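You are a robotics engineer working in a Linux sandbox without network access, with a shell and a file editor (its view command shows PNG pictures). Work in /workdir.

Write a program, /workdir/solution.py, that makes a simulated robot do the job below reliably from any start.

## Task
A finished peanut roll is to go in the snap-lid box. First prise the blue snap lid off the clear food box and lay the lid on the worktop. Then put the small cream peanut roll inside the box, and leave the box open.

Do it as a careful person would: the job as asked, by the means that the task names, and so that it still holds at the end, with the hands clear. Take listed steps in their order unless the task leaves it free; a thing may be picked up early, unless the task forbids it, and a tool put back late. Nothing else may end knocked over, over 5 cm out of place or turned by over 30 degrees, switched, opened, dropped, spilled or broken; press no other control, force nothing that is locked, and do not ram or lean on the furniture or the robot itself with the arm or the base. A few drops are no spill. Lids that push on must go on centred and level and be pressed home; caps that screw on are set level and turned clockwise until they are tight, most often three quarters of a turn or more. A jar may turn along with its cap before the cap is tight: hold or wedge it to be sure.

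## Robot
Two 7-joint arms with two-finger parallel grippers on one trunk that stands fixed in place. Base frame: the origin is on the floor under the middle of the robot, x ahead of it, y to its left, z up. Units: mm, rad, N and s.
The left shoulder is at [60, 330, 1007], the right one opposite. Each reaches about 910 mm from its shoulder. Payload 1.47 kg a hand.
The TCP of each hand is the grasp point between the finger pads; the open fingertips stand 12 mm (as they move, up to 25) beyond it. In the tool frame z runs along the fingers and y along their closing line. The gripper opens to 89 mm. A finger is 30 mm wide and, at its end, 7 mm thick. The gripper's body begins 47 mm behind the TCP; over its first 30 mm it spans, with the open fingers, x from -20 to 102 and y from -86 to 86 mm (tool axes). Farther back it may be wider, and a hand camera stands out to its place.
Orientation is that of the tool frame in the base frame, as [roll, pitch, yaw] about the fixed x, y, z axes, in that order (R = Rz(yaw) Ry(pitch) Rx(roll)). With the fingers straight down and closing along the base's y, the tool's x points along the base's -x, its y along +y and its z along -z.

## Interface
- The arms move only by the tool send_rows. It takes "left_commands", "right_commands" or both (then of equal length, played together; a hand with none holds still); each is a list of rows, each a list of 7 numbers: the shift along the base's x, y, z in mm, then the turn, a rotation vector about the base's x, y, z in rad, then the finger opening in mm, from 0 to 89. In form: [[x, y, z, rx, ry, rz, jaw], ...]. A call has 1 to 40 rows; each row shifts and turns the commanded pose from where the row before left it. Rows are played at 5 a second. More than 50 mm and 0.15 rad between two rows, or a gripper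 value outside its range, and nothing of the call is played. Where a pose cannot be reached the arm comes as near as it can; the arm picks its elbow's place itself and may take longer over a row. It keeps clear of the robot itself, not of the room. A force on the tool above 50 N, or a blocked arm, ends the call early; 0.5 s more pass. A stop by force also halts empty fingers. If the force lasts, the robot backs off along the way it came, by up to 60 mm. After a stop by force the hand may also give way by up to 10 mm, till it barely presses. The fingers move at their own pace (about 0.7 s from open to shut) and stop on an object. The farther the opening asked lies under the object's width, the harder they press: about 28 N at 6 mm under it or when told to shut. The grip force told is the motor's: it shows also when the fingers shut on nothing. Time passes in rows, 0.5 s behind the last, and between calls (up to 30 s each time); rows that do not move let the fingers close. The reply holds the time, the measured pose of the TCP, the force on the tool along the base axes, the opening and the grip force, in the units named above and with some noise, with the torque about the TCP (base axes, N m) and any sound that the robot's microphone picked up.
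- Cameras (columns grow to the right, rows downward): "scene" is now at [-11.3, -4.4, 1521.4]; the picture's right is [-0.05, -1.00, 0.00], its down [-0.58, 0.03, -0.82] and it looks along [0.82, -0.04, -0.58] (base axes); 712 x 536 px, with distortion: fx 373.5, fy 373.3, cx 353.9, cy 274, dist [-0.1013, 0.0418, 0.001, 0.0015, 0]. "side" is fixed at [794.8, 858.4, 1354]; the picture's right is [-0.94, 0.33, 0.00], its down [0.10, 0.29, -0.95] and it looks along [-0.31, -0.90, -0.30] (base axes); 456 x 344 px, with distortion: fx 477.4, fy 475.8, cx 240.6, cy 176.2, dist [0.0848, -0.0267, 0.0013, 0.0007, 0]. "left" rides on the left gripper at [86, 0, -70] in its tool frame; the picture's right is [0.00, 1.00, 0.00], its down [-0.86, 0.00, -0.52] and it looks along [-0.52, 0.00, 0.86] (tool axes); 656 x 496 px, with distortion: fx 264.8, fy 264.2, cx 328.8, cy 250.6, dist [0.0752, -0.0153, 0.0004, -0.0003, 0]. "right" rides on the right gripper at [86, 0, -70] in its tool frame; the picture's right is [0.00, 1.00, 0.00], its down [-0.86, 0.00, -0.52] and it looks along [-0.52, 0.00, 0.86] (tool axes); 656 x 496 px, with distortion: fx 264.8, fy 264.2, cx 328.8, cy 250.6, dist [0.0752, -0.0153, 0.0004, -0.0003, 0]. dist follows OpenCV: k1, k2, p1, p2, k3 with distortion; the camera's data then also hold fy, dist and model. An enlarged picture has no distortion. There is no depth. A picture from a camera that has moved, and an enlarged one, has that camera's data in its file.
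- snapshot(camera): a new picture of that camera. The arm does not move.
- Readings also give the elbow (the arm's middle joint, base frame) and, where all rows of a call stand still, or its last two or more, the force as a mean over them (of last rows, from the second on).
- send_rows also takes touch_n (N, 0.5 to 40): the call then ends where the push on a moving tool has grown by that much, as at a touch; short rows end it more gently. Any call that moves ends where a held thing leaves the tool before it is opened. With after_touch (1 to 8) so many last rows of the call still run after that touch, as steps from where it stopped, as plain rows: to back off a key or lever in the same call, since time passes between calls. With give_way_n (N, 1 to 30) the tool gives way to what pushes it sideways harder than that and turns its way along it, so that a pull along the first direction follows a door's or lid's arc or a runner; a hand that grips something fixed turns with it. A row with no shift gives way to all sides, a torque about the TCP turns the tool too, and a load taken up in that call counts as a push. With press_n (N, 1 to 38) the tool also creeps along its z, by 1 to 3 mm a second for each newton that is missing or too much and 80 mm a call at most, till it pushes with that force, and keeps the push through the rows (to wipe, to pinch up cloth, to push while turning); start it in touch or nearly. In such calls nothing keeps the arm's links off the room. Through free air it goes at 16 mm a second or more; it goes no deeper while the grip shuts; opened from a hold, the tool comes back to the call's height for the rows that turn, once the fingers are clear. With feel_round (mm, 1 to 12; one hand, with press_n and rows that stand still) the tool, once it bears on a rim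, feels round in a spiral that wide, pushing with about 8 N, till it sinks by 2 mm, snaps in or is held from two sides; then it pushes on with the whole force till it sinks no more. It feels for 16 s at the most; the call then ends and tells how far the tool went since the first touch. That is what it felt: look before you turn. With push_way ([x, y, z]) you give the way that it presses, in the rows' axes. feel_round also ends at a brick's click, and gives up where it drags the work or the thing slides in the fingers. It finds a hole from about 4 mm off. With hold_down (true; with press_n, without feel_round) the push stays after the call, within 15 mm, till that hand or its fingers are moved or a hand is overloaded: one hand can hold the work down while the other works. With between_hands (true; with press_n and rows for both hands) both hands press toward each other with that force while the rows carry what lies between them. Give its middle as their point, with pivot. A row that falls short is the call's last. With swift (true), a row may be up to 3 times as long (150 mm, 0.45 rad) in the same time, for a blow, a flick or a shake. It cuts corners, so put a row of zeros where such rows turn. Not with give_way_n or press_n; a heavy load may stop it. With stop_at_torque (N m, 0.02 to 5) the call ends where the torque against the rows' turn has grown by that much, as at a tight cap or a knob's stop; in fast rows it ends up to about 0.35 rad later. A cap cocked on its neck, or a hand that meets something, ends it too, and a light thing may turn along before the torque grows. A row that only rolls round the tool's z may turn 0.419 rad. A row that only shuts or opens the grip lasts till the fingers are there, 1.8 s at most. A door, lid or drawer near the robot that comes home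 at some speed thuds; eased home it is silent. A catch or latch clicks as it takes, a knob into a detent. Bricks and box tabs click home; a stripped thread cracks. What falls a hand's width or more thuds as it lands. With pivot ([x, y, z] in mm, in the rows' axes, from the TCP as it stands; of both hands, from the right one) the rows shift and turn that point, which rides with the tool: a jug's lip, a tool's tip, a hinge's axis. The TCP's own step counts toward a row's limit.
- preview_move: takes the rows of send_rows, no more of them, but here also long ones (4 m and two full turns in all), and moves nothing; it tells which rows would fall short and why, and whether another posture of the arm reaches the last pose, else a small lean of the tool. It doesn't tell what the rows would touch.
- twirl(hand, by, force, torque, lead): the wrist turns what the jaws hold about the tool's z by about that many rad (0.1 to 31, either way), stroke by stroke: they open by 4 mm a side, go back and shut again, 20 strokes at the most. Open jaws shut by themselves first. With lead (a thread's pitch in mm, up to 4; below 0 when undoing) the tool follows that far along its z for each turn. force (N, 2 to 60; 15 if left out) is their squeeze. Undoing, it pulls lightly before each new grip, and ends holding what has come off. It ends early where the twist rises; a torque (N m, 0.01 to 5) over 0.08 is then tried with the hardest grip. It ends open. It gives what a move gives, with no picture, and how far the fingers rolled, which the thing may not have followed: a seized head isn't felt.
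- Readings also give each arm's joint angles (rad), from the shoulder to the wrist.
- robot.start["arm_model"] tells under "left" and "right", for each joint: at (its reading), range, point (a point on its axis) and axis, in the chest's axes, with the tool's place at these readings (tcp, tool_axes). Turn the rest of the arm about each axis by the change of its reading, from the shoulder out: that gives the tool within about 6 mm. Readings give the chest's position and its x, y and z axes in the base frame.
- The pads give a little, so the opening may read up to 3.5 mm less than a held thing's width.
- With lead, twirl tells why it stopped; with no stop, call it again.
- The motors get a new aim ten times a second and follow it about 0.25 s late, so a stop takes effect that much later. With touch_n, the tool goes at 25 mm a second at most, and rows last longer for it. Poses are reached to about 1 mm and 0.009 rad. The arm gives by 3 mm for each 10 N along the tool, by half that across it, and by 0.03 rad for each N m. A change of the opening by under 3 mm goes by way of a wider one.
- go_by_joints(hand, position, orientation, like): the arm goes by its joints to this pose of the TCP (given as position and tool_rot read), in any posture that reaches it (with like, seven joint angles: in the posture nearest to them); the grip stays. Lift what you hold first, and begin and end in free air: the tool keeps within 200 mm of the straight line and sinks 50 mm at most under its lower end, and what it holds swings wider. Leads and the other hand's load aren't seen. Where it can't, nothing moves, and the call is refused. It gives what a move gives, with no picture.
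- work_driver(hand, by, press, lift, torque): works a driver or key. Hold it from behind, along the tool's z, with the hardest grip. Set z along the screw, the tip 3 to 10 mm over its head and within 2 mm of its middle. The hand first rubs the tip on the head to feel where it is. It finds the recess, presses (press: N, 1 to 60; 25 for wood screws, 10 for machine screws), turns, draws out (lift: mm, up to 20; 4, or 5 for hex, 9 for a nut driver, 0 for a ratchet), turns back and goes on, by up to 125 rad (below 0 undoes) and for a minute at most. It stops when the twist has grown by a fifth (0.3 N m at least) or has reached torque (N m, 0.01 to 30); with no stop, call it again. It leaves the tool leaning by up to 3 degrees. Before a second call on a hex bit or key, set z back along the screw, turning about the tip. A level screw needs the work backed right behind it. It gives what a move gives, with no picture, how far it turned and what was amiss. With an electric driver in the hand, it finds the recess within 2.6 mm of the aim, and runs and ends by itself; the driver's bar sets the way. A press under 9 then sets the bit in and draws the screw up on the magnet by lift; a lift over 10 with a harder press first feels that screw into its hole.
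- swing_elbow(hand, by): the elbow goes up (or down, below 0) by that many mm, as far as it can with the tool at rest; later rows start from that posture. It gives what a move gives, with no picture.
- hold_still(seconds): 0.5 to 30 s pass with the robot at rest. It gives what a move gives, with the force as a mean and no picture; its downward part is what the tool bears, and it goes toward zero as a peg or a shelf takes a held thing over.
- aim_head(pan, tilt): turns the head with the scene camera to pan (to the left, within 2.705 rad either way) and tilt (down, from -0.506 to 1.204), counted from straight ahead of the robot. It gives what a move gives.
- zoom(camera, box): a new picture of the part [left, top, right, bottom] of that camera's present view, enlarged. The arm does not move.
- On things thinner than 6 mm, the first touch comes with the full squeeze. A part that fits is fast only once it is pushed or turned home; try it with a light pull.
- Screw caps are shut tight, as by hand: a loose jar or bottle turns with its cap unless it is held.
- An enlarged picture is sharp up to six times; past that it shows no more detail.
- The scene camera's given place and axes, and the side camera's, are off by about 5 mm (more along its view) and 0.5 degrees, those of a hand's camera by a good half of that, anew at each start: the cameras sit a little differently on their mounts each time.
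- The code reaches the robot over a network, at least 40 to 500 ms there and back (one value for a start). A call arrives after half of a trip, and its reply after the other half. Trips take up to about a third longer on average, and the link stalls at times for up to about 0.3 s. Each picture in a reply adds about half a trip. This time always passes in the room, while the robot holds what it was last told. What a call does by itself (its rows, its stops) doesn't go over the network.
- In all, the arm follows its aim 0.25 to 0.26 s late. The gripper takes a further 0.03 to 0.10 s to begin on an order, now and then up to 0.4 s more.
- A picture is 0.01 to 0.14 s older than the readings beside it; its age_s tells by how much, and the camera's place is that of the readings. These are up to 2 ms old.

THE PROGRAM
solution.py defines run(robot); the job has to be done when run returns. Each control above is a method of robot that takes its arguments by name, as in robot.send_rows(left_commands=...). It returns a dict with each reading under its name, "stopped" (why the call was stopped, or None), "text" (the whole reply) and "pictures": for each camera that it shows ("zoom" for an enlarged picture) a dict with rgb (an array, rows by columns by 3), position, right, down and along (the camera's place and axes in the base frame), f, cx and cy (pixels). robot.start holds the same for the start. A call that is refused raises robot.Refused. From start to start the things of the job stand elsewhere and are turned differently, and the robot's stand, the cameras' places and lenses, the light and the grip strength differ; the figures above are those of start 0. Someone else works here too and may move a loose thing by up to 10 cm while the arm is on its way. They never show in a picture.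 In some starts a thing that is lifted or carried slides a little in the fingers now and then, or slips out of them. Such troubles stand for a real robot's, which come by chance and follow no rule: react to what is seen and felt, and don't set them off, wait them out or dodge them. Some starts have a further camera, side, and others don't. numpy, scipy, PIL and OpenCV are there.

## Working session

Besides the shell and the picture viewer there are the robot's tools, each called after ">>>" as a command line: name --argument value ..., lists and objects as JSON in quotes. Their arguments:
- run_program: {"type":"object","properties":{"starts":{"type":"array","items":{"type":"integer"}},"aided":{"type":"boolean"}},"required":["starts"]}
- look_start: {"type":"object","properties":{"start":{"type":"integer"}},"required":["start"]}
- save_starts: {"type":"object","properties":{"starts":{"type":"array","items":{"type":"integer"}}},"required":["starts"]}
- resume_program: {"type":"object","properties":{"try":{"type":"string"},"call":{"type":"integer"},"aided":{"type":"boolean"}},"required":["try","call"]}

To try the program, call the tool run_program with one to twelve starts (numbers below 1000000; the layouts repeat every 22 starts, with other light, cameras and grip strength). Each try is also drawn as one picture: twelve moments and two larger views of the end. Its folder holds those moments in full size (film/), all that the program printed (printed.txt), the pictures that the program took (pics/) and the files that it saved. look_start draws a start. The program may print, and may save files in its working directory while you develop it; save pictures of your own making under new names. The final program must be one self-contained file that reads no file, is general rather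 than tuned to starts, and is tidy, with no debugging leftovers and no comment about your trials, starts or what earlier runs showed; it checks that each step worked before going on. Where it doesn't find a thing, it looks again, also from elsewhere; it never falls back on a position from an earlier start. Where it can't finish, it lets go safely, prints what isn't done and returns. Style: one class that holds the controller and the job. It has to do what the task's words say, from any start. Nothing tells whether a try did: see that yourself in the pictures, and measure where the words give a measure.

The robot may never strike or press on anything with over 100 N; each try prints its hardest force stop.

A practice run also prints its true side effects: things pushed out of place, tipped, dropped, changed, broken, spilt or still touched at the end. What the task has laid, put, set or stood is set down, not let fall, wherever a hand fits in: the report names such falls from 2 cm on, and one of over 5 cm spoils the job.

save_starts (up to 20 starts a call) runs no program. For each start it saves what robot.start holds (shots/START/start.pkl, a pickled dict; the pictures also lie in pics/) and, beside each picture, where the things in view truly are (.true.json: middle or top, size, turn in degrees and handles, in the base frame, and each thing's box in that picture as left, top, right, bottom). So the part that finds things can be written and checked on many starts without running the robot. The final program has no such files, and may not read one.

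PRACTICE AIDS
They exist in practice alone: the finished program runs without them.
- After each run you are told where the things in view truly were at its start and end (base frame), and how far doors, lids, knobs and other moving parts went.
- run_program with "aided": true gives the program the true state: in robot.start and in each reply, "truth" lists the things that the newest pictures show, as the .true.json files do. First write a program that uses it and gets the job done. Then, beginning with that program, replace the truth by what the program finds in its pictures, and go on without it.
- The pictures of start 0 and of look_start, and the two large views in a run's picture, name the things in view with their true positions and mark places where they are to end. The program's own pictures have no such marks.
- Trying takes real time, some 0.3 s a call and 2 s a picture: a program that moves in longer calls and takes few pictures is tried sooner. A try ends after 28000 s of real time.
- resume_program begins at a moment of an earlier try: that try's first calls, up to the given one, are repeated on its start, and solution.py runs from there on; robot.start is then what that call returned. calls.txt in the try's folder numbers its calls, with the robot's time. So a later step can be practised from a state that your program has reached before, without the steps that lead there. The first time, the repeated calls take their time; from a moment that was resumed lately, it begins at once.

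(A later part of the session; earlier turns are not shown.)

```bash
cd /workdir; ls; ls dev; wc -l dev/src.py; sed -n 1,420p dev/src.py
```

```text
__pycache__
dev
pics
runs
shots
solution.py
start0
base.py
cam.py
exp.py
exp_tail.py
kin.py
lg.py
m.jpg
ma.jpg
mb.jpg
mk.sh
mont.py
o001.png
o002.png
o009.png
o015.png
off.py
p1.py
reg.py
src.py
src_a.py
t1.py
t10.py
t11.py
t12.py
t13.py
t14.py
t2.py
t3.py
t4.py
t5.py
t6.py
t7.py
t8.py
t9.py
tail.py
truth.json
vb.py
x.sh
1053 dev/src.py
"""Prise the snap lid off the food box, lay it on the worktop and put the peanut roll in the box.

One hand holds the box while the other hooks its shut fingers under the lid's skirt and lifts
until the lid pops. The lid is wider than a gripper opens, so both hands carry it between them.
The roll is fragile and is gripped with about one newton. Lengths are in mm, forces in N.
"""
import itertools
import math
import re

import cv2
import numpy as np
from scipy.optimize import least_squares
from scipy.spatial.transform import Rotation

HANDS = ('left', 'right')
SIDE = {'left': 1, 'right': -1}
UP = np.array([0.0, 0.0, 1.0])
OPEN = 89.0

# Outlines are (half length, half width, corner radius); heights count from the worktop.
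BOX_RIM, BOX_FOOT, BOX_HEIGHT = (81, 45, 23), (72, 36, 18), 61
BOX_FLOOR = 4
BOX_WALL = 40                                   # half width just under the lid's skirt
LID_SKIRT, LID_TOP, LID_HEIGHT = (85, 49, 26), (80, 44, 21), 17
TAB_DROP, TAB_HALF_WIDTH = 9, 25                # the tabs at the lid's ends, on which it stands
SKIRT_ON_BOX, SKIRT_ON_WORKTOP = 52, 9.5        # height of the skirt's lower edge
ROLL_LENGTH, ROLL_WIDTH, ROLL_HEIGHT = 37, 12, 9
ROLL_SLANT = 22.5                               # from one of the roll's slanting ends to the other

# Ways to grip the roll: the angle of the finger pads to its axis, and how unwelcome that is.
# Pads that meet it askew turn it till they lie on its sides or on its slanting ends.
GRIPS = ((0, 0), (47, 35), (135, 45), (72, 60), (90, 90))
# Openings that are asked in turn, each with the grip force that shows a hold there.
FAINT, FIRM = 0.35, 1.7
PINCHES = ([(opening, FIRM) for opening in (34, 32, 30, 28, 26, 24)]
           + [(opening, FAINT) for opening in (21.4, 20.7, 20)]
           + [(opening, FIRM) for opening in (18, 16, 13.5)]
           + [(opening, FAINT) for opening in (10.6, 10.1, 9.4, 8.7, 8)])

# Points of the shut fingers in the tool frame: the edge that prises and the edge that carries.
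HOOK = np.array([15.0, 0.0, 24.0])
HEEL = np.array([-15.0, 0.0, 24.0])

# Arm postures (joint angles) and the arm's build.
POSTURE_ABOVE = [0.4, -0.2, -0.1, 2.0, 0.1, 1.0, 1.7]
POSTURE_HOLD = [0.8, 0.5, -0.2, 2.6, 0.6, -1.1, 0.1]
POSTURE_PRISE = [0.5, 0.4, -0.2, 1.8, 1.5, 1.2, -2.1]
ARM_LENGTH, WRIST_BACK, WRIST_OFFSET = 635, 247, 76

# The part of the room that is searched, and two rounds of poses from which the hands look at it:
# x, y, azimuth and tilt for the left hand, mirrored for the right.
AREA_LOW, AREA_HIGH = np.array([340, -500]), np.array([900, 500])
ROUNDS = (((500, 300, 115, 10), (560, 230, 90, 20), (520, 120, 65, -5)),
          ((600, 130, 105, -5), (640, 260, 70, 10), (560, 350, 90, 15)))


def turn(axis, degrees):
    return Rotation.from_euler(axis, degrees, degrees=True).as_matrix()


def wrap(degrees, period=360):
    return (degrees + period / 2) % period - period / 2


def place(pose, point):
    """A point given in the frame of a thing at pose (x, y, yaw), in base coordinates."""
    return turn('z', pose[2]) @ np.array(point, float) + [pose[0], pose[1], 0]


def outline(shape, height):
    """Points round a rounded rectangle, and the directions of their outward normals."""
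    length, width, radius = shape
    corners = np.array([(1, 1), (-1, 1), (-1, -1), (1, -1)]) * (length - radius, width - radius)
    centres, angles = [], []
    for k in range(4):
        count = (5, 11)[k % 2]
        centres += list(np.linspace(corners[k - 1], corners[k], count)) + [corners[k]] * 5
        angles += [90 * k] * count + list(90 * k + np.arange(15, 90, 15))
    angles = np.radians(angles)
    points = np.array(centres) + radius * np.column_stack([np.cos(angles), np.sin(angles)])
    return np.column_stack([points, np.full(len(points), float(height))]), angles


def outside(points, pose, shape):
    """How far points lie outside a rounded rectangle at pose, seen from above (inside: below 0)."""
    length, width, radius = shape
    local = (np.asarray(points)[..., :2] - pose[:2]) @ turn('z', pose[2])[:2, :2]
    beyond = np.abs(local) - (length - radius, width - radius)
    return (np.linalg.norm(np.maximum(beyond, 0), axis=-1)
            + np.minimum(beyond.max(axis=-1), 0) - radius)


def narrowest(points):
    """The pose (x, y, yaw), length and width of the narrowest rectangle round points."""
    yaw = min(range(-90, 90), key=lambda angle: np.ptp(points @ turn('z', angle)[:2, 1]))
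    axes = turn('z', yaw)[:2, :2]
    local = points @ axes
    return np.append(axes @ (local.min(axis=0) + local.max(axis=0)) / 2, yaw), *np.ptp(local, axis=0)


def tip_reach(opening):
    """How far the fingertips stand beyond the TCP."""
    return math.sqrt(52 ** 2 - (opening / 2 - 10) ** 2) - 27


def hand_parts(opening):
    """The gripper as convex clouds of points in the tool frame: fingers first, the camera last."""
    tip, half = tip_reach(opening), opening / 2
    knuckle = min(52 + half, 87)
    finger = [[(15, y, z) for y in (half, half + 7) for z in (tip, tip - 42)],
              [(9, y, z) for y in (half + 7, half + 15) for z in (tip - 10, tip - 44)],
              [(19, half + 3, tip - 39), (19, half + 17, tip - 39), (10, knuckle, tip - 62),
               (10, knuckle, tip - 76), (19, 6, -55), (19, 40, -80)]]
    parts = [[(x * flip, y * side, z) for x, y, z in part for flip in (1, -1)]
             for part in finger for side in (1, -1)]
    body = [(x * flip, y, z) for x, y, z in ((22, 46, -47), (38, 53, -75), (38, 50, -150))
            for flip in (1, -1)]
    camera = [(x, 17, z) for x, z in ((73, -77), (97, -63), (110, -85), (38, -130), (38, -110))]
    block = [(x, 18, z) for x in (-30, -62) for z in (-79, -119)]
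    parts += [[(x, y * side, z) for x, y, z in part for side in (1, -1)]
              for part in (body, block, camera)]
    share = np.linspace(0, 1, 6)[:, None, None]
    clouds = []
    for corners in map(np.array, parts):
        a, b = np.triu_indices(len(corners), 1)
        clouds.append((corners[a] * share + corners[b] * (1 - share)).reshape(-1, 3))
    return clouds


def pointing_down(azimuth, tilt=0, side_tilt=0):
    """Tool axes with the fingers down and the camera standing out toward azimuth.

    tilt swings the fingertips toward the camera's side, side_tilt along the closing line.
    """
    return turn('z', azimuth) @ turn('y', -tilt) @ turn('x', 180 + side_tilt)


def project(view, points):
    """Pixel columns and rows of points, and which of them lie ahead of the camera."""
    local = (points - view['position']) @ np.array([view['right'], view['down'], view['along']]).T
    depth = np.maximum(local[..., 2], 1e-3)
    x, y = local[..., 0] / depth, local[..., 1] / depth
    r = np.minimum(x * x + y * y, 3.5)
    k1, k2, p1, p2, k3 = view.get('dist', np.zeros(5))
    gain = 1 + k1 * r + k2 * r ** 2 + k3 * r ** 3
    u = x * gain + 2 * p1 * x * y + p2 * (r + 2 * x * x)
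    v = y * gain + p1 * (r + 2 * y * y) + 2 * p2 * x * y
    return (view['cx'] + view['f'] * u, view['cy'] + view.get('fy', view['f']) * v,
            (local[..., 2] > 5) & (r < 3.5))


def sample(view, image, points):
    """The image's values at a 2-D array of points, and which of them the camera really sees."""
    u, v, ahead = project(view, points)
    u, v = (np.where(ahead, c, -9).astype(np.float32) for c in (u, v))
    seen = cv2.remap(view['clear'], u, v, cv2.INTER_NEAREST) > 0
    return cv2.remap(image, u, v, cv2.INTER_LINEAR), seen


def level_grid(low, high, cell, height):
    x, y = np.meshgrid(np.arange(low[0], high[0], cell), np.arange(low[1], high[1], cell),
                       indexing='ij')
    return np.dstack([x, y, np.full(x.shape, float(height))])


def disc(diameter):
    size = int(diameter) // 2 * 2 + 1
    return cv2.getStructuringElement(cv2.MORPH_ELLIPSE, (size, size))


class RollBoxer:
    """The controller and the job. A step that cannot be finished raises RuntimeError."""

    def __init__(self, robot):
        self.robot = robot
        self.reading = robot.start
        self.aim = {hand: self.pose(hand) for hand in HANDS}
        self.jaw = dict.fromkeys(HANDS, OPEN)
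        self.travel_height = min(self.aim[hand][0][2] for hand in HANDS) - 15
        self.shoulder = {hand: np.add(robot.start['arm_model'][hand]['point'][0],
                                      robot.start['chest position']) for hand in HANDS}
        self.mount = {hand: np.zeros(6) for hand in HANDS}    # shift and turn of each hand camera
        self.top = None                 # the worktop's height
        self.free = None                # map of the bare worktop
        self.box = None                 # (x, y, yaw)
        self.lid = None                 # (x, y, yaw, height of the skirt's lower edge)
        self.roll = None                # (x, y, yaw)
        self.roll_was_taken = False
        self.carrying = ()              # the hands that bear something
        self.to_do = ['prise the lid off', 'lay the lid on the worktop', 'put the roll in the box']

    # ---------------------------------------------------------------- seeing

    def look(self, camera, at=None, half=45):
        """A new view; with at, an enlarged one of what lies within half of that point."""
        view = self.prepare(self.robot.snapshot(camera=camera)['pictures'][camera], camera)
        if at is None:
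            return view
        u, v, _ = project(view, np.asarray(at))
        rows, columns = view['clear'].shape
        wide = min(half * view['f'] / np.linalg.norm(at - view['position']), columns / 3) * 4 / 3
        u, v = np.clip(u, wide, columns - wide), np.clip(v, wide * 0.75, rows - wide * 0.75)
        box = [int(c) for c in (u - wide, v - wide * 0.75, u + wide, v + wide * 0.75)]
        return self.prepare(self.robot.zoom(camera=camera, box=box)['pictures']['zoom'], camera)

    def prepare(self, picture, camera):
        """A picture as a view: with its camera's true place, and a mask of what no gripper hides."""
        view = dict(picture, rgb=picture['rgb'].astype(np.float32), camera=camera)
        if camera in HANDS:
            view['tool'] = self.pose(camera)[1]
            self.remount(view)
        hidden = np.zeros(view['rgb'].shape[:2], np.uint8)
        for hand in HANDS:
            position, axes = self.pose(hand)
            parts = hand_parts(min(self.reading[hand + '_gripper_width'], OPEN))
            for part in parts[:-1] if hand == camera else parts:
                u, v, ahead = project(view, part @ axes.T + position)
                if ahead.sum() > 2:
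                    pixels = np.column_stack([u, v])[ahead].astype(np.int32)
                    cv2.fillConvexPoly(hidden, cv2.convexHull(pixels), 1)
        hidden[[0, -1]] = hidden[:, [0, -1]] = 1
        view['clear'] = 1 - cv2.dilate(hidden, disc(7))
        grey = np.log(view['rgb'].mean(axis=2) + 10)
        view['grain'] = np.clip(cv2.GaussianBlur(grey, (0, 0), 1.0)
                                - cv2.GaussianBlur(grey, (0, 0), 4.0), -0.15, 0.15)
        return view

    def remount(self, view):
        """Correct a hand camera's given place and axes by what is known of its mount."""
        shift, twist = self.mount[view['camera']].reshape(2, 3) @ view['tool'].T
        view['position'] = view['position'] + shift
        for axis in ('right', 'down', 'along'):
            view[axis] = Rotation.from_rotvec(twist).apply(np.array(view[axis], float))

    @staticmethod
    def agreement(views, grid, window):
        """Best local correlation of one camera's views on a level grid: high on a surface there."""
        def mean(image):
            return cv2.blur(image, (window, window))

        flat = [(view['camera'], *sample(view, view['grain'], grid)) for view in views]
        best = np.zeros(grid.shape[:2], np.float32)
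        for (one, a, seen_a), (other, b, seen_b) in itertools.combinations(flat, 2):
            if one == other:
                seen = mean((seen_a & seen_b).astype(np.float32)) > 0.99
                power = (mean(a * a) + 1e-4) * (mean(b * b) + 1e-4)
                best = np.maximum(best, seen * mean(a * b) / np.sqrt(power))
        return best

    def calibrate(self, views):
        """Find the worktop's height and the cameras' mounts, so that all views of its pattern meet."""
        top = max(self.travel_height + np.arange(-450, -120, 5), key=lambda height: (
            self.agreement(views, level_grid(AREA_LOW, AREA_HIGH, 4, height), 7) ** 4).sum())
        grid = level_grid(AREA_LOW, AREA_HIGH, 1, top)
        flat = [sample(view, view['grain'], grid) for view in views]
        patch, reach = 20, 36
        owners, spots = [], []
        for i, j in itertools.combinations(range(len(views)), 2):
            seen = flat[i][1] & flat[j][1]
            for r, c in itertools.product(*[range(reach, size - reach, 30) for size in seen.shape]):
                around = np.s_[r - reach:r + reach + 1, c - reach:c + reach + 1]
                if seen[around].all():
                    pattern = flat[i][0][r - patch:r + patch + 1, c - patch:c + patch + 1]
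                    _, likeness, _, (dc, dr) = cv2.minMaxLoc(
                        cv2.matchTemplate(flat[j][0][around], pattern, cv2.TM_CCOEFF_NORMED))
                    if likeness > 0.7:
                        owners.append((i, j))
                        spots.append((grid[r, c], grid[r + dr + patch - reach, c + dc + patch - reach]))
        if len(spots) < 60:
            return
        eyes, tools, hands = (np.array(values)[np.array(owners)] for values in zip(
            *[(view['position'], view['tool'], HANDS.index(view['camera'])) for view in views]))
        rays = np.array(spots) - eyes
        usual = np.tile([4, 4, 4, 0.006, 0.006, 0.006], 2)

        def misfit(unknown):
            mounts = (unknown[1:] * usual).reshape(2, 2, 3)[hands] @ tools.swapaxes(-1, -2)
            eye, ray = eyes + mounts[:, :, 0], rays + np.cross(mounts[:, :, 1], rays)
            hit = eye + ray * (top + unknown[0] - eye[..., 2:]) / ray[..., 2:]
            return np.concatenate([(hit[:, 0, :2] - hit[:, 1, :2]).ravel(), unknown[1:]])

        found = least_squares(misfit, np.zeros(13), loss='cauchy').x
        self.top = top + found[0]
        self.mount = dict(zip(HANDS, (found[1:] * usual).reshape(2, 6)))
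        for view in views:
            self.remount(view)

    def map_worktop(self, views):
        """Map where the bare worktop shows, in cells of 2 mm."""
        agreed = self.agreement(views, level_grid(AREA_LOW, AREA_HIGH, 2, self.top), 11) > 0.6
        bare = cv2.morphologyEx(agreed.astype(np.uint8), cv2.MORPH_OPEN, disc(15))
        self.free = cv2.morphologyEx(bare, cv2.MORPH_CLOSE, disc(9))

    def is_free(self, points):
        """Which points lie over the bare worktop."""
        cells = np.round((points[..., :2] - AREA_LOW) / 2).astype(int)
        inside = np.clip(cells, 0, np.array(self.free.shape) - 1)
        return (self.free[inside[..., 0], inside[..., 1]] > 0) & (cells == inside).all(axis=-1)

    def front_edge(self):
        """The x at which the worktop begins."""
        share = self.free.mean(axis=1)
        return AREA_LOW[0] + 2 * np.argmax(share > share.max() / 2)

    def contrast(self, views, key, rings, poses, band):
        """For each pose (x, y, yaw, height), the step in a feature across the thing's silhouette."""
        points = np.array([ring[0] for ring in rings])
        yaw = np.radians(poses[:, 2])[:, None]
        normal = np.exp(1j * (rings[0][1] + yaw))
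        flat = ((points[..., 0] + 1j * points[..., 1]) * np.exp(1j * yaw)[:, None]
                + (poses[:, 0] + 1j * poses[:, 1])[:, None, None])
        heights = self.top + points[..., 2] + poses[:, 3, None, None]
        level = heights.mean()
        total, count = 0, 0
        for view in views:
            x, y, z = view['position']
            cast = (flat - complex(x, y)) * (z - level) / (z - heights) + complex(x, y)
            outermost = (cast * normal.conj()[:, None]).real.argmax(axis=1)
            edge = np.take_along_axis(cast, outermost[:, None], axis=1)[:, 0]
            (inner, seen_inner), (outer, seen_outer) = (
                sample(view, view[key], np.dstack([p.real, p.imag, np.full(p.shape, level)]))
                for p in (edge - band * normal, edge + band * normal))
            seen = seen_inner & seen_outer
            total = total + ((inner - outer) * seen).sum(axis=1)
            count = count + seen.sum(axis=1)
        return total / (count + 10)

    def fit(self, views, key, rings, guess, spread, heights):
        """The pose near guess (x, y) whose silhouette fits best, and how well (0 to 1)."""
        shifts = np.arange(-spread, spread + 1, 8)
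        poses = np.array(list(itertools.product(guess[0] + shifts, guess[1] + shifts,
                                                range(-90, 90, 10), heights)), float)
        scores = np.concatenate([self.contrast(views, key, rings, part, 7)
                                 for part in np.array_split(poses, len(poses) // 4000 + 1)])
        pose = poses[scores.argmax()]
        steps = np.array(list(itertools.product(*[(-1, 0, 1)] * 3,
                                                (-2, 0, 2) if len(heights) > 1 else (0,))))
        for size, band in ((4, 5), (2, 3), (1, 2), (0.5, 1.5)):
            for _ in range(4):
                poses = pose + size * steps
                pose = poses[self.contrast(views, key, rings, poses, band).argmax()]
        pose[2] = wrap(pose[2], 180)
        return pose, self.contrast(views, key, rings, pose[None], 4)[0]

    def find_lid(self, views, heights):
        """The lid's pose (x, y, yaw, height) from its blue silhouette, or None."""
        grid = level_grid(AREA_LOW, AREA_HIGH, 4, self.top + np.mean(heights) + 12)
        votes = np.zeros(grid.shape[:2], np.uint8)
        for view in views:
            blue = view['rgb'] @ np.array([-0.5, -0.5, 1], np.float32)
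            vivid = (blue > 0.25 * view['rgb'][..., 2]) & (blue > 20)
            full = np.percentile(blue[vivid], 70) if vivid.sum() > 300 else 255
            view['blue'] = np.clip((blue / full - 0.3) / 0.3, 0, 1).astype(np.float32)
            values, seen = sample(view, view['blue'], grid)
            votes |= seen & (values > 0.9)
        votes = cv2.morphologyEx(votes, cv2.MORPH_OPEN, disc(5))
        _, _, stats, centres = cv2.connectedComponentsWithStats(cv2.dilate(votes, disc(21)))
        skirt = outline(LID_SKIRT, 0)
        skirt[0][np.abs(skirt[0][:, 1]) < TAB_HALF_WIDTH, 2] = -TAB_DROP
        rings = [skirt, outline(LID_SKIRT, 11), outline(LID_TOP, LID_HEIGHT)]
        fits = [self.fit(views, 'blue', rings, AREA_LOW + 4 * centre[::-1], 48, heights)
                for centre, area in zip(centres[1:], stats[1:, cv2.CC_STAT_AREA]) if area > 1000]
        pose, quality = max(fits, key=lambda found: found[1], default=(None, 0))
        return pose if quality > 0.45 else None

    def find_box(self, views):
        """The open box's pose (x, y, yaw) near its last one, or None: its walls veil the dark specks."""
        if self.box is None:
            return None
        centre = place(self.box, (0, 0, self.top))
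        around = level_grid(self.box[:2] - 170, self.box[:2] + 170, 4, self.top)
        for view in views:
            size = 9 * view['f'] / np.linalg.norm(centre - view['position'])
            darkest = cv2.morphologyEx(view['rgb'].min(axis=2), cv2.MORPH_OPEN, disc(size))
            values, seen = sample(view, darkest, around)
            seen &= self.is_free(around)
            ratio = darkest / (np.median(values[seen]) + 1 if seen.any() else 255)
            view['veil'] = np.clip((ratio - 1.05) / 0.5, 0, 1).astype(np.float32)
        rings = [outline(BOX_FOOT, 1), outline(BOX_RIM, BOX_HEIGHT - 1)]
        for spread in (8, 120):
            pose, quality = self.fit(views, 'veil', rings, self.box, spread, (0,))
            if quality > 0.3:
                return pose[:3]
        return None

    def pale_spots(self, views):
        """Places on the worktop where two views show something pale and narrow, likeliest first."""
        grid = level_grid(AREA_LOW, AREA_HIGH, 1, self.top + ROLL_HEIGHT / 2)
        free = self.is_free(grid)
        layers = []
        for view in views:
            colours, seen = sample(view, view['rgb'], grid)
            ground = colours[seen & free]
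            tone = colours / (ground.mean(axis=0) + 1 if len(ground) else 255)
            layers.append(seen * (tone[..., 1] - 3 * np.maximum(tone[..., 2] - 1.05 * tone[..., 1], 0)))
        pale = cv2.morphologyEx(np.sort(layers, axis=0)[-2].astype(np.float32), cv2.MORPH_OPEN, disc(5))
        score = cv2.GaussianBlur(cv2.morphologyEx(pale, cv2.MORPH_TOPHAT, np.ones((21, 21))), (0, 0), 4)
        score *= np.minimum(cv2.blur(free.astype(np.float32), (91, 91)) / 0.4, 1)
        spots = []
        while len(spots) < 6 and score.max() > 0.4:
            spots.append(grid[np.unravel_index(score.argmax(), score.shape)])
            score[np.linalg.norm(grid - spots[-1], axis=2) < 30] = 0
        return spots

    def measure_roll(self, view, centre, half):
        """The roll's pose (x, y, yaw) in an enlarged view round centre, or None."""
        cell = 0.4
        grid = level_grid(centre[:2] - half, centre[:2] + half, cell, centre[2])
        colours, seen = sample(view, cv2.GaussianBlur(view['rgb'], (0, 0), 1.0), grid)
        edge = self.front_edge()
        ground = colours[seen & (grid[..., 0] > edge + 5) & (colours[..., 2] < 1.3 * colours[..., 0])]
        if len(ground) < 1000:
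            return None
        red, green, blue = np.moveaxis(colours / (np.median(ground, axis=0) + 1), 2, 0)
        best, found = 0, None
        for layer, level in itertools.product((green, green - 5 * np.maximum(blue - 0.95 * green, 0)),
                                              np.arange(1.15, 3.5, 0.1)):
            bright = (seen & (layer > level)).astype(np.uint8)
            for contour in cv2.findContours(cv2.morphologyEx(bright, cv2.MORPH_OPEN, disc(3)),
```

```bash
cd /workdir; sed -n 420,800p dev/src.py
```

```text
            for contour in cv2.findContours(cv2.morphologyEx(bright, cv2.MORPH_OPEN, disc(3)),
                                            cv2.RETR_LIST, cv2.CHAIN_APPROX_SIMPLE)[0]:
                hull = cv2.convexHull(contour)
                area = cv2.contourArea(hull)
                if not 190 < area * cell ** 2 < 560 or cv2.contourArea(contour) < 0.8 * area:
                    continue
                pose, length, width = narrowest(grid[hull[:, 0, 1], hull[:, 0, 0], :2])
                if abs(length - ROLL_LENGTH) > 8 or abs(width - ROLL_WIDTH - 1) > 5 or pose[0] < edge:
                    continue
                mask = cv2.fillConvexPoly(np.zeros_like(bright), hull, 1)
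                body, ring = mask > 0, cv2.dilate(mask, disc(6 / cell)) > mask
                contrast = np.median(green[body]) / np.percentile(green[ring], 50)
                body &= colours.max(axis=2) <= max(245, np.percentile(colours.max(axis=2)[body], 20))
                tint = np.median(2 * green[body] / (red[body] + blue[body]))
                quality = contrast * cv2.contourArea(contour) / area
                if contrast > 1.35 and tint > 1.02 and quality > best:
                    best, found = quality, pose
        return found

    def look_for_roll(self, hand, spot, half=45):
        """The roll's pose, if an enlarged view from this hand shows it within half of spot."""
        centre = np.array([spot[0], spot[1], self.floor(spot) + ROLL_HEIGHT / 2])
        return self.measure_roll(self.look(hand, centre, half), centre, half)

    def inspect(self, spot, half, back):
        """Take a hand high over a spot, that far back from it, and look there for the roll."""
        hand, other = HANDS if spot[1] > 0 else HANDS[::-1]
        self.make_way(other)
        self.jaw[hand] = OPEN
        eye = np.array([np.clip(spot[0] - back, 400, 640), np.clip(spot[1] - SIDE[hand] * 35, -330, 330),
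                        self.travel_height])
        self.swivel(hand, eye, pointing_down(SIDE[hand] * 90, 15))
        return self.look_for_roll(hand, spot, half)

    def find_roll(self, views, back):
        """The roll's pose on the worktop, in the box or on the lid, or None."""
        places = [(spot, 45) for spot in self.pale_spots(views)]
        if self.roll_was_taken:
            places = [(self.box, 85), *places[:3], (self.lid, 85), *places[3:]]
        for spot, half in places:
            roll = self.inspect(spot, half, back)
            if roll is not None:
                return roll
        return None

    def survey(self, stations):
        """Look from above with both hand cameras, and map the worktop; returns the views."""
        self.jaw = dict.fromkeys(HANDS, OPEN)
        views = []
        for x, y, azimuth, tilt in stations:
            goals = {hand: (np.array([x, SIDE[hand] * y, self.travel_height]),
                            pointing_down(SIDE[hand] * azimuth, tilt)) for hand in HANDS}
            for hand in HANDS:
                if abs(self.wrist_roll(hand, *goals[hand]) - self.wrist_roll(hand, *self.aim[hand])) > 120:
                    self.make_way(hand)
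            self.move(goals, rest=1)
            views += [self.look(hand) for hand in HANDS]
        if self.top is None:
            self.calibrate(views)
        if self.top is not None:
            self.map_worktop(views)
        return views

    def take_stock(self, roll_too):
        """Find the lid and the box, and the roll if asked; where one isn't seen, look from elsewhere."""
        missing, self.roll = 'worktop', None
        for stations, back in zip(ROUNDS, (30, 110)):
            views = self.survey(stations)
            if self.top is None:
                continue
            lid = self.find_lid(views, (SKIRT_ON_WORKTOP, SKIRT_ON_BOX))
            if lid is None:
                missing = 'lid'
                continue
            self.lid = lid
            box = lid[:3].copy() if self.lid_on_box() else self.find_box(views)
            if box is None:
                missing = 'box'
                continue
            self.box, missing = box, None
            if roll_too:
                self.roll = self.find_roll(views, back)
            if self.roll is not None or not roll_too:
                break
        if missing:
            raise RuntimeError(f'cannot see the {missing}')

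    def lid_on_box(self):
        return self.lid[3] > SKIRT_ON_BOX - 15

    # ---------------------------------------------------------------- moving

    def pose(self, hand):
        return (np.array(self.reading[hand + '_position'], float),
                Rotation.from_euler('xyz', self.reading[hand + '_tool_rot']).as_matrix())

    def move(self, goals, step=40, rest=0, **options):
        """Move hands straight to {hand: (position, axes)}; returns why it stopped, or None."""
        goals = {hand: (np.array(position, float), axes) for hand, (position, axes) in goals.items()}
        ways = {hand: np.concatenate([position - self.aim[hand][0],
                                      Rotation.from_matrix(axes @ self.aim[hand][1].T).as_rotvec()])
                for hand, (position, axes) in goals.items()}
        count = max(max(np.linalg.norm(way[:3]) / step, np.linalg.norm(way[3:]) / 0.12)
                    for way in ways.values())
        count = min(max(math.ceil(count), 1), 40 - rest)
        rows = {hand + '_commands': [[*map(float, way / count), float(self.jaw[hand])]] * count
                + [[0.0] * 6 + [float(self.jaw[hand])]] * rest for hand, way in ways.items()}
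        self.reading = self.robot.send_rows(**rows, **options)
        stopped = self.reading['stopped']
        for hand, (position, axes) in goals.items():
            true_position, true_axes = self.pose(hand)
            if Rotation.from_matrix(true_axes @ axes.T).magnitude() > 0.04:
                axes = true_axes
            if stopped or 'press_n' in options:
                position = true_position
            elif np.linalg.norm(true_position - position) > 8:
                position, stopped = true_position, f'the {hand} hand fell short'
            self.aim[hand] = (position, axes)
        return stopped

    def shift(self, ways, **options):
        """Shift hands by {hand: way} without turning them."""
        return self.move({hand: (self.aim[hand][0] + way, self.aim[hand][1])
                          for hand, way in ways.items()}, **options)

    def settle(self, goals):
        """Take out what the hands lack of their goals."""
        for _ in range(3):
            lack = {hand: goal[0] - self.pose(hand)[0] for hand, goal in goals.items()}
            if max(np.linalg.norm(way) for way in lack.values()) < 1.5:
                return
            self.shift({hand: 0.7 * way for hand, way in lack.items()}, rest=1)

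    def grip(self, hand, opening):
        """Set the fingers; returns their width and force."""
        self.jaw[hand] = opening
        self.shift({hand: np.zeros(3)}, rest=3)
        return self.reading[hand + '_gripper_width'], self.reading[hand + '_finger_force']

    def swing(self, hand, position, axes, posture):
        """Go by the joints to a pose in free air (or just above it), in the given posture."""
        for goal in (np.array(position, float) + UP * up for up in (0, 15, 30, 45)):
            try:
                self.reading = self.robot.go_by_joints(
                    hand=hand, position=goal.tolist(), like=posture,
                    orientation=Rotation.from_matrix(axes).as_euler('xyz').tolist())
            except self.robot.Refused:
                continue
            self.aim[hand] = self.pose(hand) if self.reading['stopped'] else (goal, axes)
            if not self.reading['stopped']:
                return
        raise RuntimeError(f'the {hand} arm finds no way')

    def wrist_roll(self, hand, position, axes):
        """Where the camera stands out, in degrees from straight away from the shoulder."""
        x, y, _ = position - self.shoulder[hand]
        return wrap(math.degrees(math.atan2(axes[1, 0], axes[0, 0]) - math.atan2(y, x)))

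    def swivel(self, hand, position, axes, step=40):
        """Move a hand that points down, turning it the way round that its wrist allows."""
        start, start_axes = self.aim[hand]
        angle = self.wrist_roll(hand, position, axes) - self.wrist_roll(hand, start, start_axes)
        halfway = ((start + position) / 2, turn('z', angle / 2) @ start_axes)
        return (abs(angle) > 120 and self.move({hand: halfway}, step)
                or self.move({hand: (position, axes)}, step, rest=1))

    def rise(self, *hands, height=150):
        """Lift hands straight up till their TCPs are at least that high over the worktop."""
        self.shift({hand: UP * max(self.top + height - self.aim[hand][0][2], 0) for hand in hands})

    def stand_by(self, hand):
        """Take a hand to its own side, high up, with its camera outward."""
        self.swing(hand, [470, SIDE[hand] * 290, self.travel_height],
                   pointing_down(SIDE[hand] * 90), POSTURE_ABOVE)

    def make_way(self, hand):
        """Take a hand that points down to its own side, high up."""
        self.swivel(hand, np.array([470, SIDE[hand] * 330, self.travel_height]),
                    pointing_down(SIDE[hand] * 90))

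    def reaches(self, hand, position, axes):
        """Whether the wrist lies within the arm's length at this pose of the TCP."""
        way = position - WRIST_BACK * axes[:, 2] - self.shoulder[hand]
        along = way @ axes[:, 2]
        across = np.linalg.norm(way - along * axes[:, 2]) - WRIST_OFFSET
        return math.hypot(along, across) < ARM_LENGTH

    # ---------------------------------------------------------------- prising the lid

    def approach_lid(self, hands, goals_at):
        """Go to the poses that goals_at gives for the lid, and follow the lid till it stays put."""
        for _ in range(4):
            self.move(goals_at(self.lid), rest=1)
            lid = self.find_lid([self.look(hand) for hand in hands], (self.lid[3],))
            if lid is None:
                return False
            moved = np.linalg.norm(lid[:2] - self.lid[:2]) + abs(wrap(lid[2] - self.lid[2], 180))
            self.lid = lid
            if moved < 6:
                return True
        return False

    def hold_box(self, hand):
        """Grip the box's near end from the front, under the lid's skirt."""
        def grasp(lid, back=0, up=0):
            overhangs = place(lid, (-145, 0, 0))[0] < self.front_edge() - 12
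            pitch, distance = (17, 57) if overhangs else (27, 63)
            return {hand: (place(lid, (-distance - back, 0, self.top + 23 + up)),
                           pointing_down(lid[2], 90 - pitch))}

        self.jaw[hand] = OPEN
        self.swing(hand, *grasp(self.lid, 110, 130)[hand], POSTURE_HOLD)
        if not self.approach_lid([hand], lambda lid: grasp(lid, 75, 80)):
            return False
        if self.move(grasp(self.lid, 65), step=10, touch_n=4):
            return False
        if not self.approach_lid([hand], lambda lid: grasp(lid, 65)):
            return False
        self.move(grasp(self.lid, 45))
        self.settle(grasp(self.lid, 45))
        if self.shift({hand: turn('z', self.lid[2])[:, 0] * 45}, step=5, touch_n=4):
            return False
        width, force = self.grip(hand, 0)
        return abs(width - 2 * BOX_WALL) < 7 and force > 8

    def back_off(self, hand):
        """Draw a hand that lies low back from the box, opening it if it holds, and lift it."""
        if self.reading[hand + '_gripper_width'] > 10:
            self.grip(hand, OPEN)
        self.shift({hand: -70 * self.aim[hand][1][:, 2] * [1, 1, 0] + 10 * UP}, step=15)
        self.rise(hand)

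    def prise(self, hand):
        """Hook the shut fingers under the skirt of the held box's lid, and lift till it pops."""
        def hook(lid, gap, height):
            axes = pointing_down(lid[2] - SIDE[hand] * 90, 65)
            return {hand: (place(lid, (-20, SIDE[hand] * gap, self.top + height)) - axes @ HOOK, axes)}

        def hook_height():
            position, axes = self.pose(hand)
            return (position + axes @ HOOK)[2] - self.top

        self.jaw[hand] = 0
        self.swing(hand, *hook(self.lid, 130, 160)[hand], POSTURE_PRISE)
        self.grip(hand, 0)
        if not self.approach_lid([hand], lambda lid: hook(lid, 75, 100)):
            return False
        outward = turn('z', self.lid[2])[:, 1] * SIDE[hand]
        popped = False
        under = hook(self.lid, BOX_WALL + 22, SKIRT_ON_BOX - 11)
        if not self.move(under, step=10, touch_n=4):
            self.settle(under)
            if self.shift({hand: -21 * outward}, step=3, touch_n=2):
                self.shift({hand: 1.5 * outward})
            for _ in range(30):
                stopped = self.shift({hand: 0.8 * UP})
                popped = bool(re.search(r'heard:.*pop', self.reading['text']))
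                if popped or stopped or hook_height() > SKIRT_ON_BOX + 4:
                    break
        self.shift({hand: 30 * outward}, step=5)
        self.rise(hand)
        return popped

    def open_box(self):
        for _ in range(4):
            self.take_stock(roll_too=False)
            self.lid[3] = SKIRT_ON_BOX
            holder, priser = HANDS if self.lid[1] > 100 else HANDS[::-1]
            self.move({hand: ([470, SIDE[hand] * 290, self.travel_height], self.aim[hand][1])
                       for hand in HANDS})
            popped = False
            if self.hold_box(holder):
                popped = self.prise(priser)
                self.stand_by(priser)
            self.back_off(holder)
            self.stand_by(holder)
            if popped:
                return
        raise RuntimeError('the lid does not come loose')

    # ---------------------------------------------------------------- laying the lid down

    def beside_lid(self, lid, gap=0, up=0):
        """Poses of both hands with their shut fingers that far from the lid's long sides."""
        goals = {}
        for hand in HANDS:
            axes = turn('z', lid[2]) @ turn('y', -20) @ pointing_down(SIDE[hand] * 90, -10)
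            point = (0, SIDE[hand] * (LID_SKIRT[1] + gap), self.top + lid[3] + 7 + up)
            goals[hand] = (place(lid, point) - axes @ HEEL, axes)
        return goals

    def lid_spot(self):
        """The best pose for the lid: on bare worktop, clear of box and roll, in reach of both hands."""
        under_lid = level_grid((-100, -65), (101, 66), 10, 0).reshape(-1, 3)
        under_hands = level_grid((-60, -190), (41, 191), 20, 0).reshape(-1, 3)
        across = turn('z', self.box[2])
        choices = []
        for dx, dy, side in itertools.product(range(-120, 161, 10), range(180, 421, 10), (1, -1)):
            spot = np.array([*place(self.box, (dx, side * dy, 0))[:2], self.box[2], SKIRT_ON_WORKTOP])
            centre = place(spot, (0, 0, 0))
            cover = self.is_free(under_lid @ across.T + centre).mean()
            if cover < 0.9 or centre[0] - 105 < self.front_edge():
                continue
            points = under_hands @ across.T + centre
            room = self.is_free(points) | (outside(points, self.box, BOX_RIM) < 40)
            cost = abs(dy - 235) * 0.3 + abs(dx) * 0.3 + 1500 * (1 - cover) + 400 * (1 - room.mean())
            if self.roll is not None:
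                gap = min(outside(self.roll, spot, LID_SKIRT), outside(self.roll, spot, (10, 80, 5)))
                way = np.linspace(self.roll[:2], self.box[:2], 20)
                cost += 6 * max(70 - gap, 0) + 25 * (outside(way, spot, LID_SKIRT).min() < 20)
                if gap < 40:
                    continue
            choices.append((cost, spot))
        for _, spot in sorted(choices, key=lambda choice: choice[0]):
            if all(self.reaches(hand, *goal) for up in (0, 70)
                   for hand, goal in self.beside_lid(spot, 15, up).items()):
                return spot
        raise RuntimeError('there is no room for the lid')

    def bear(self, way, **options):
        """Shift both hands while they press what lies between them."""
        pivot = (self.pose('left')[0] - self.pose('right')[0]) / 2
        return self.shift(dict.fromkeys(HANDS, np.asarray(way, float)), press_n=6, between_hands=True,
                          pivot=[float(c) for c in pivot], **options)

    def heels(self):
        """The middle of the two carrying edges, and the distance between them."""
        left, right = (position + axes @ HEEL for position, axes in map(self.pose, HANDS))
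        return (left + right) / 2, np.linalg.norm(left - right)

    def lid_is_held(self):
        return abs(self.heels()[1] - 2 * LID_SKIRT[1]) < 9

    def set_lid_down(self):
        """Lower the lid till the worktop takes it, and draw the hands away."""
        if self.carrying and self.lid_is_held():
            drop = self.heels()[0][2] - (self.top + SKIRT_ON_WORKTOP + 7)
            if not self.bear(-UP * (drop - 10), step=8, touch_n=4):
                self.bear(-UP * 16, step=2, touch_n=2)
        across = (self.aim['left'][0] - self.aim['right'][0]) * [1, 1, 0]
        self.shift({hand: SIDE[hand] * 14 * across / np.linalg.norm(across) + UP for hand in HANDS},
                   step=4)
        self.carrying = ()
        self.rise(*HANDS)

    def carry_lid(self):
        """Take the loose lid between both hands and set it down on the worktop."""
        self.jaw = dict.fromkeys(HANDS, 0)
        on_box = self.lid_on_box()
        self.move(self.beside_lid(self.lid, 40, 130))
        if not self.approach_lid(HANDS, lambda lid: self.beside_lid(lid, 22, 40)):
            return self.rise(*HANDS)
        if on_box:
            self.box = self.lid[:3].copy()
        spot = self.lid_spot()
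        if self.move(self.beside_lid(self.lid, 14), step=8, touch_n=3):
            return self.rise(*HANDS)
        self.settle(self.beside_lid(self.lid, 14))
        across = turn('z', self.lid[2])[:, 1]
        self.shift({hand: -SIDE[hand] * 20 * across for hand in HANDS}, step=2, touch_n=2)
        self.bear(np.zeros(3), rest=4)
        if self.lid_is_held():
            self.carrying = HANDS
            way = np.append(spot[:2] - self.lid[:2], 0)
            aside = across * np.sign(way @ across) * 110 * on_box
            for leg in (UP * (SKIRT_ON_BOX + 23 - self.lid[3]), aside, way - aside):
                if self.bear(leg, step=12) or not self.lid_is_held():
                    break
        return self.set_lid_down()

    def lay_lid(self):
        self.take_stock(roll_too=True)
        for _ in range(4):
            self.carry_lid()
            self.take_stock(roll_too=True)
            if self.lid[3] < SKIRT_ON_WORKTOP + 8:
                return
        raise RuntimeError('the lid does not lie on the worktop')

    # ---------------------------------------------------------------- putting the roll in
```

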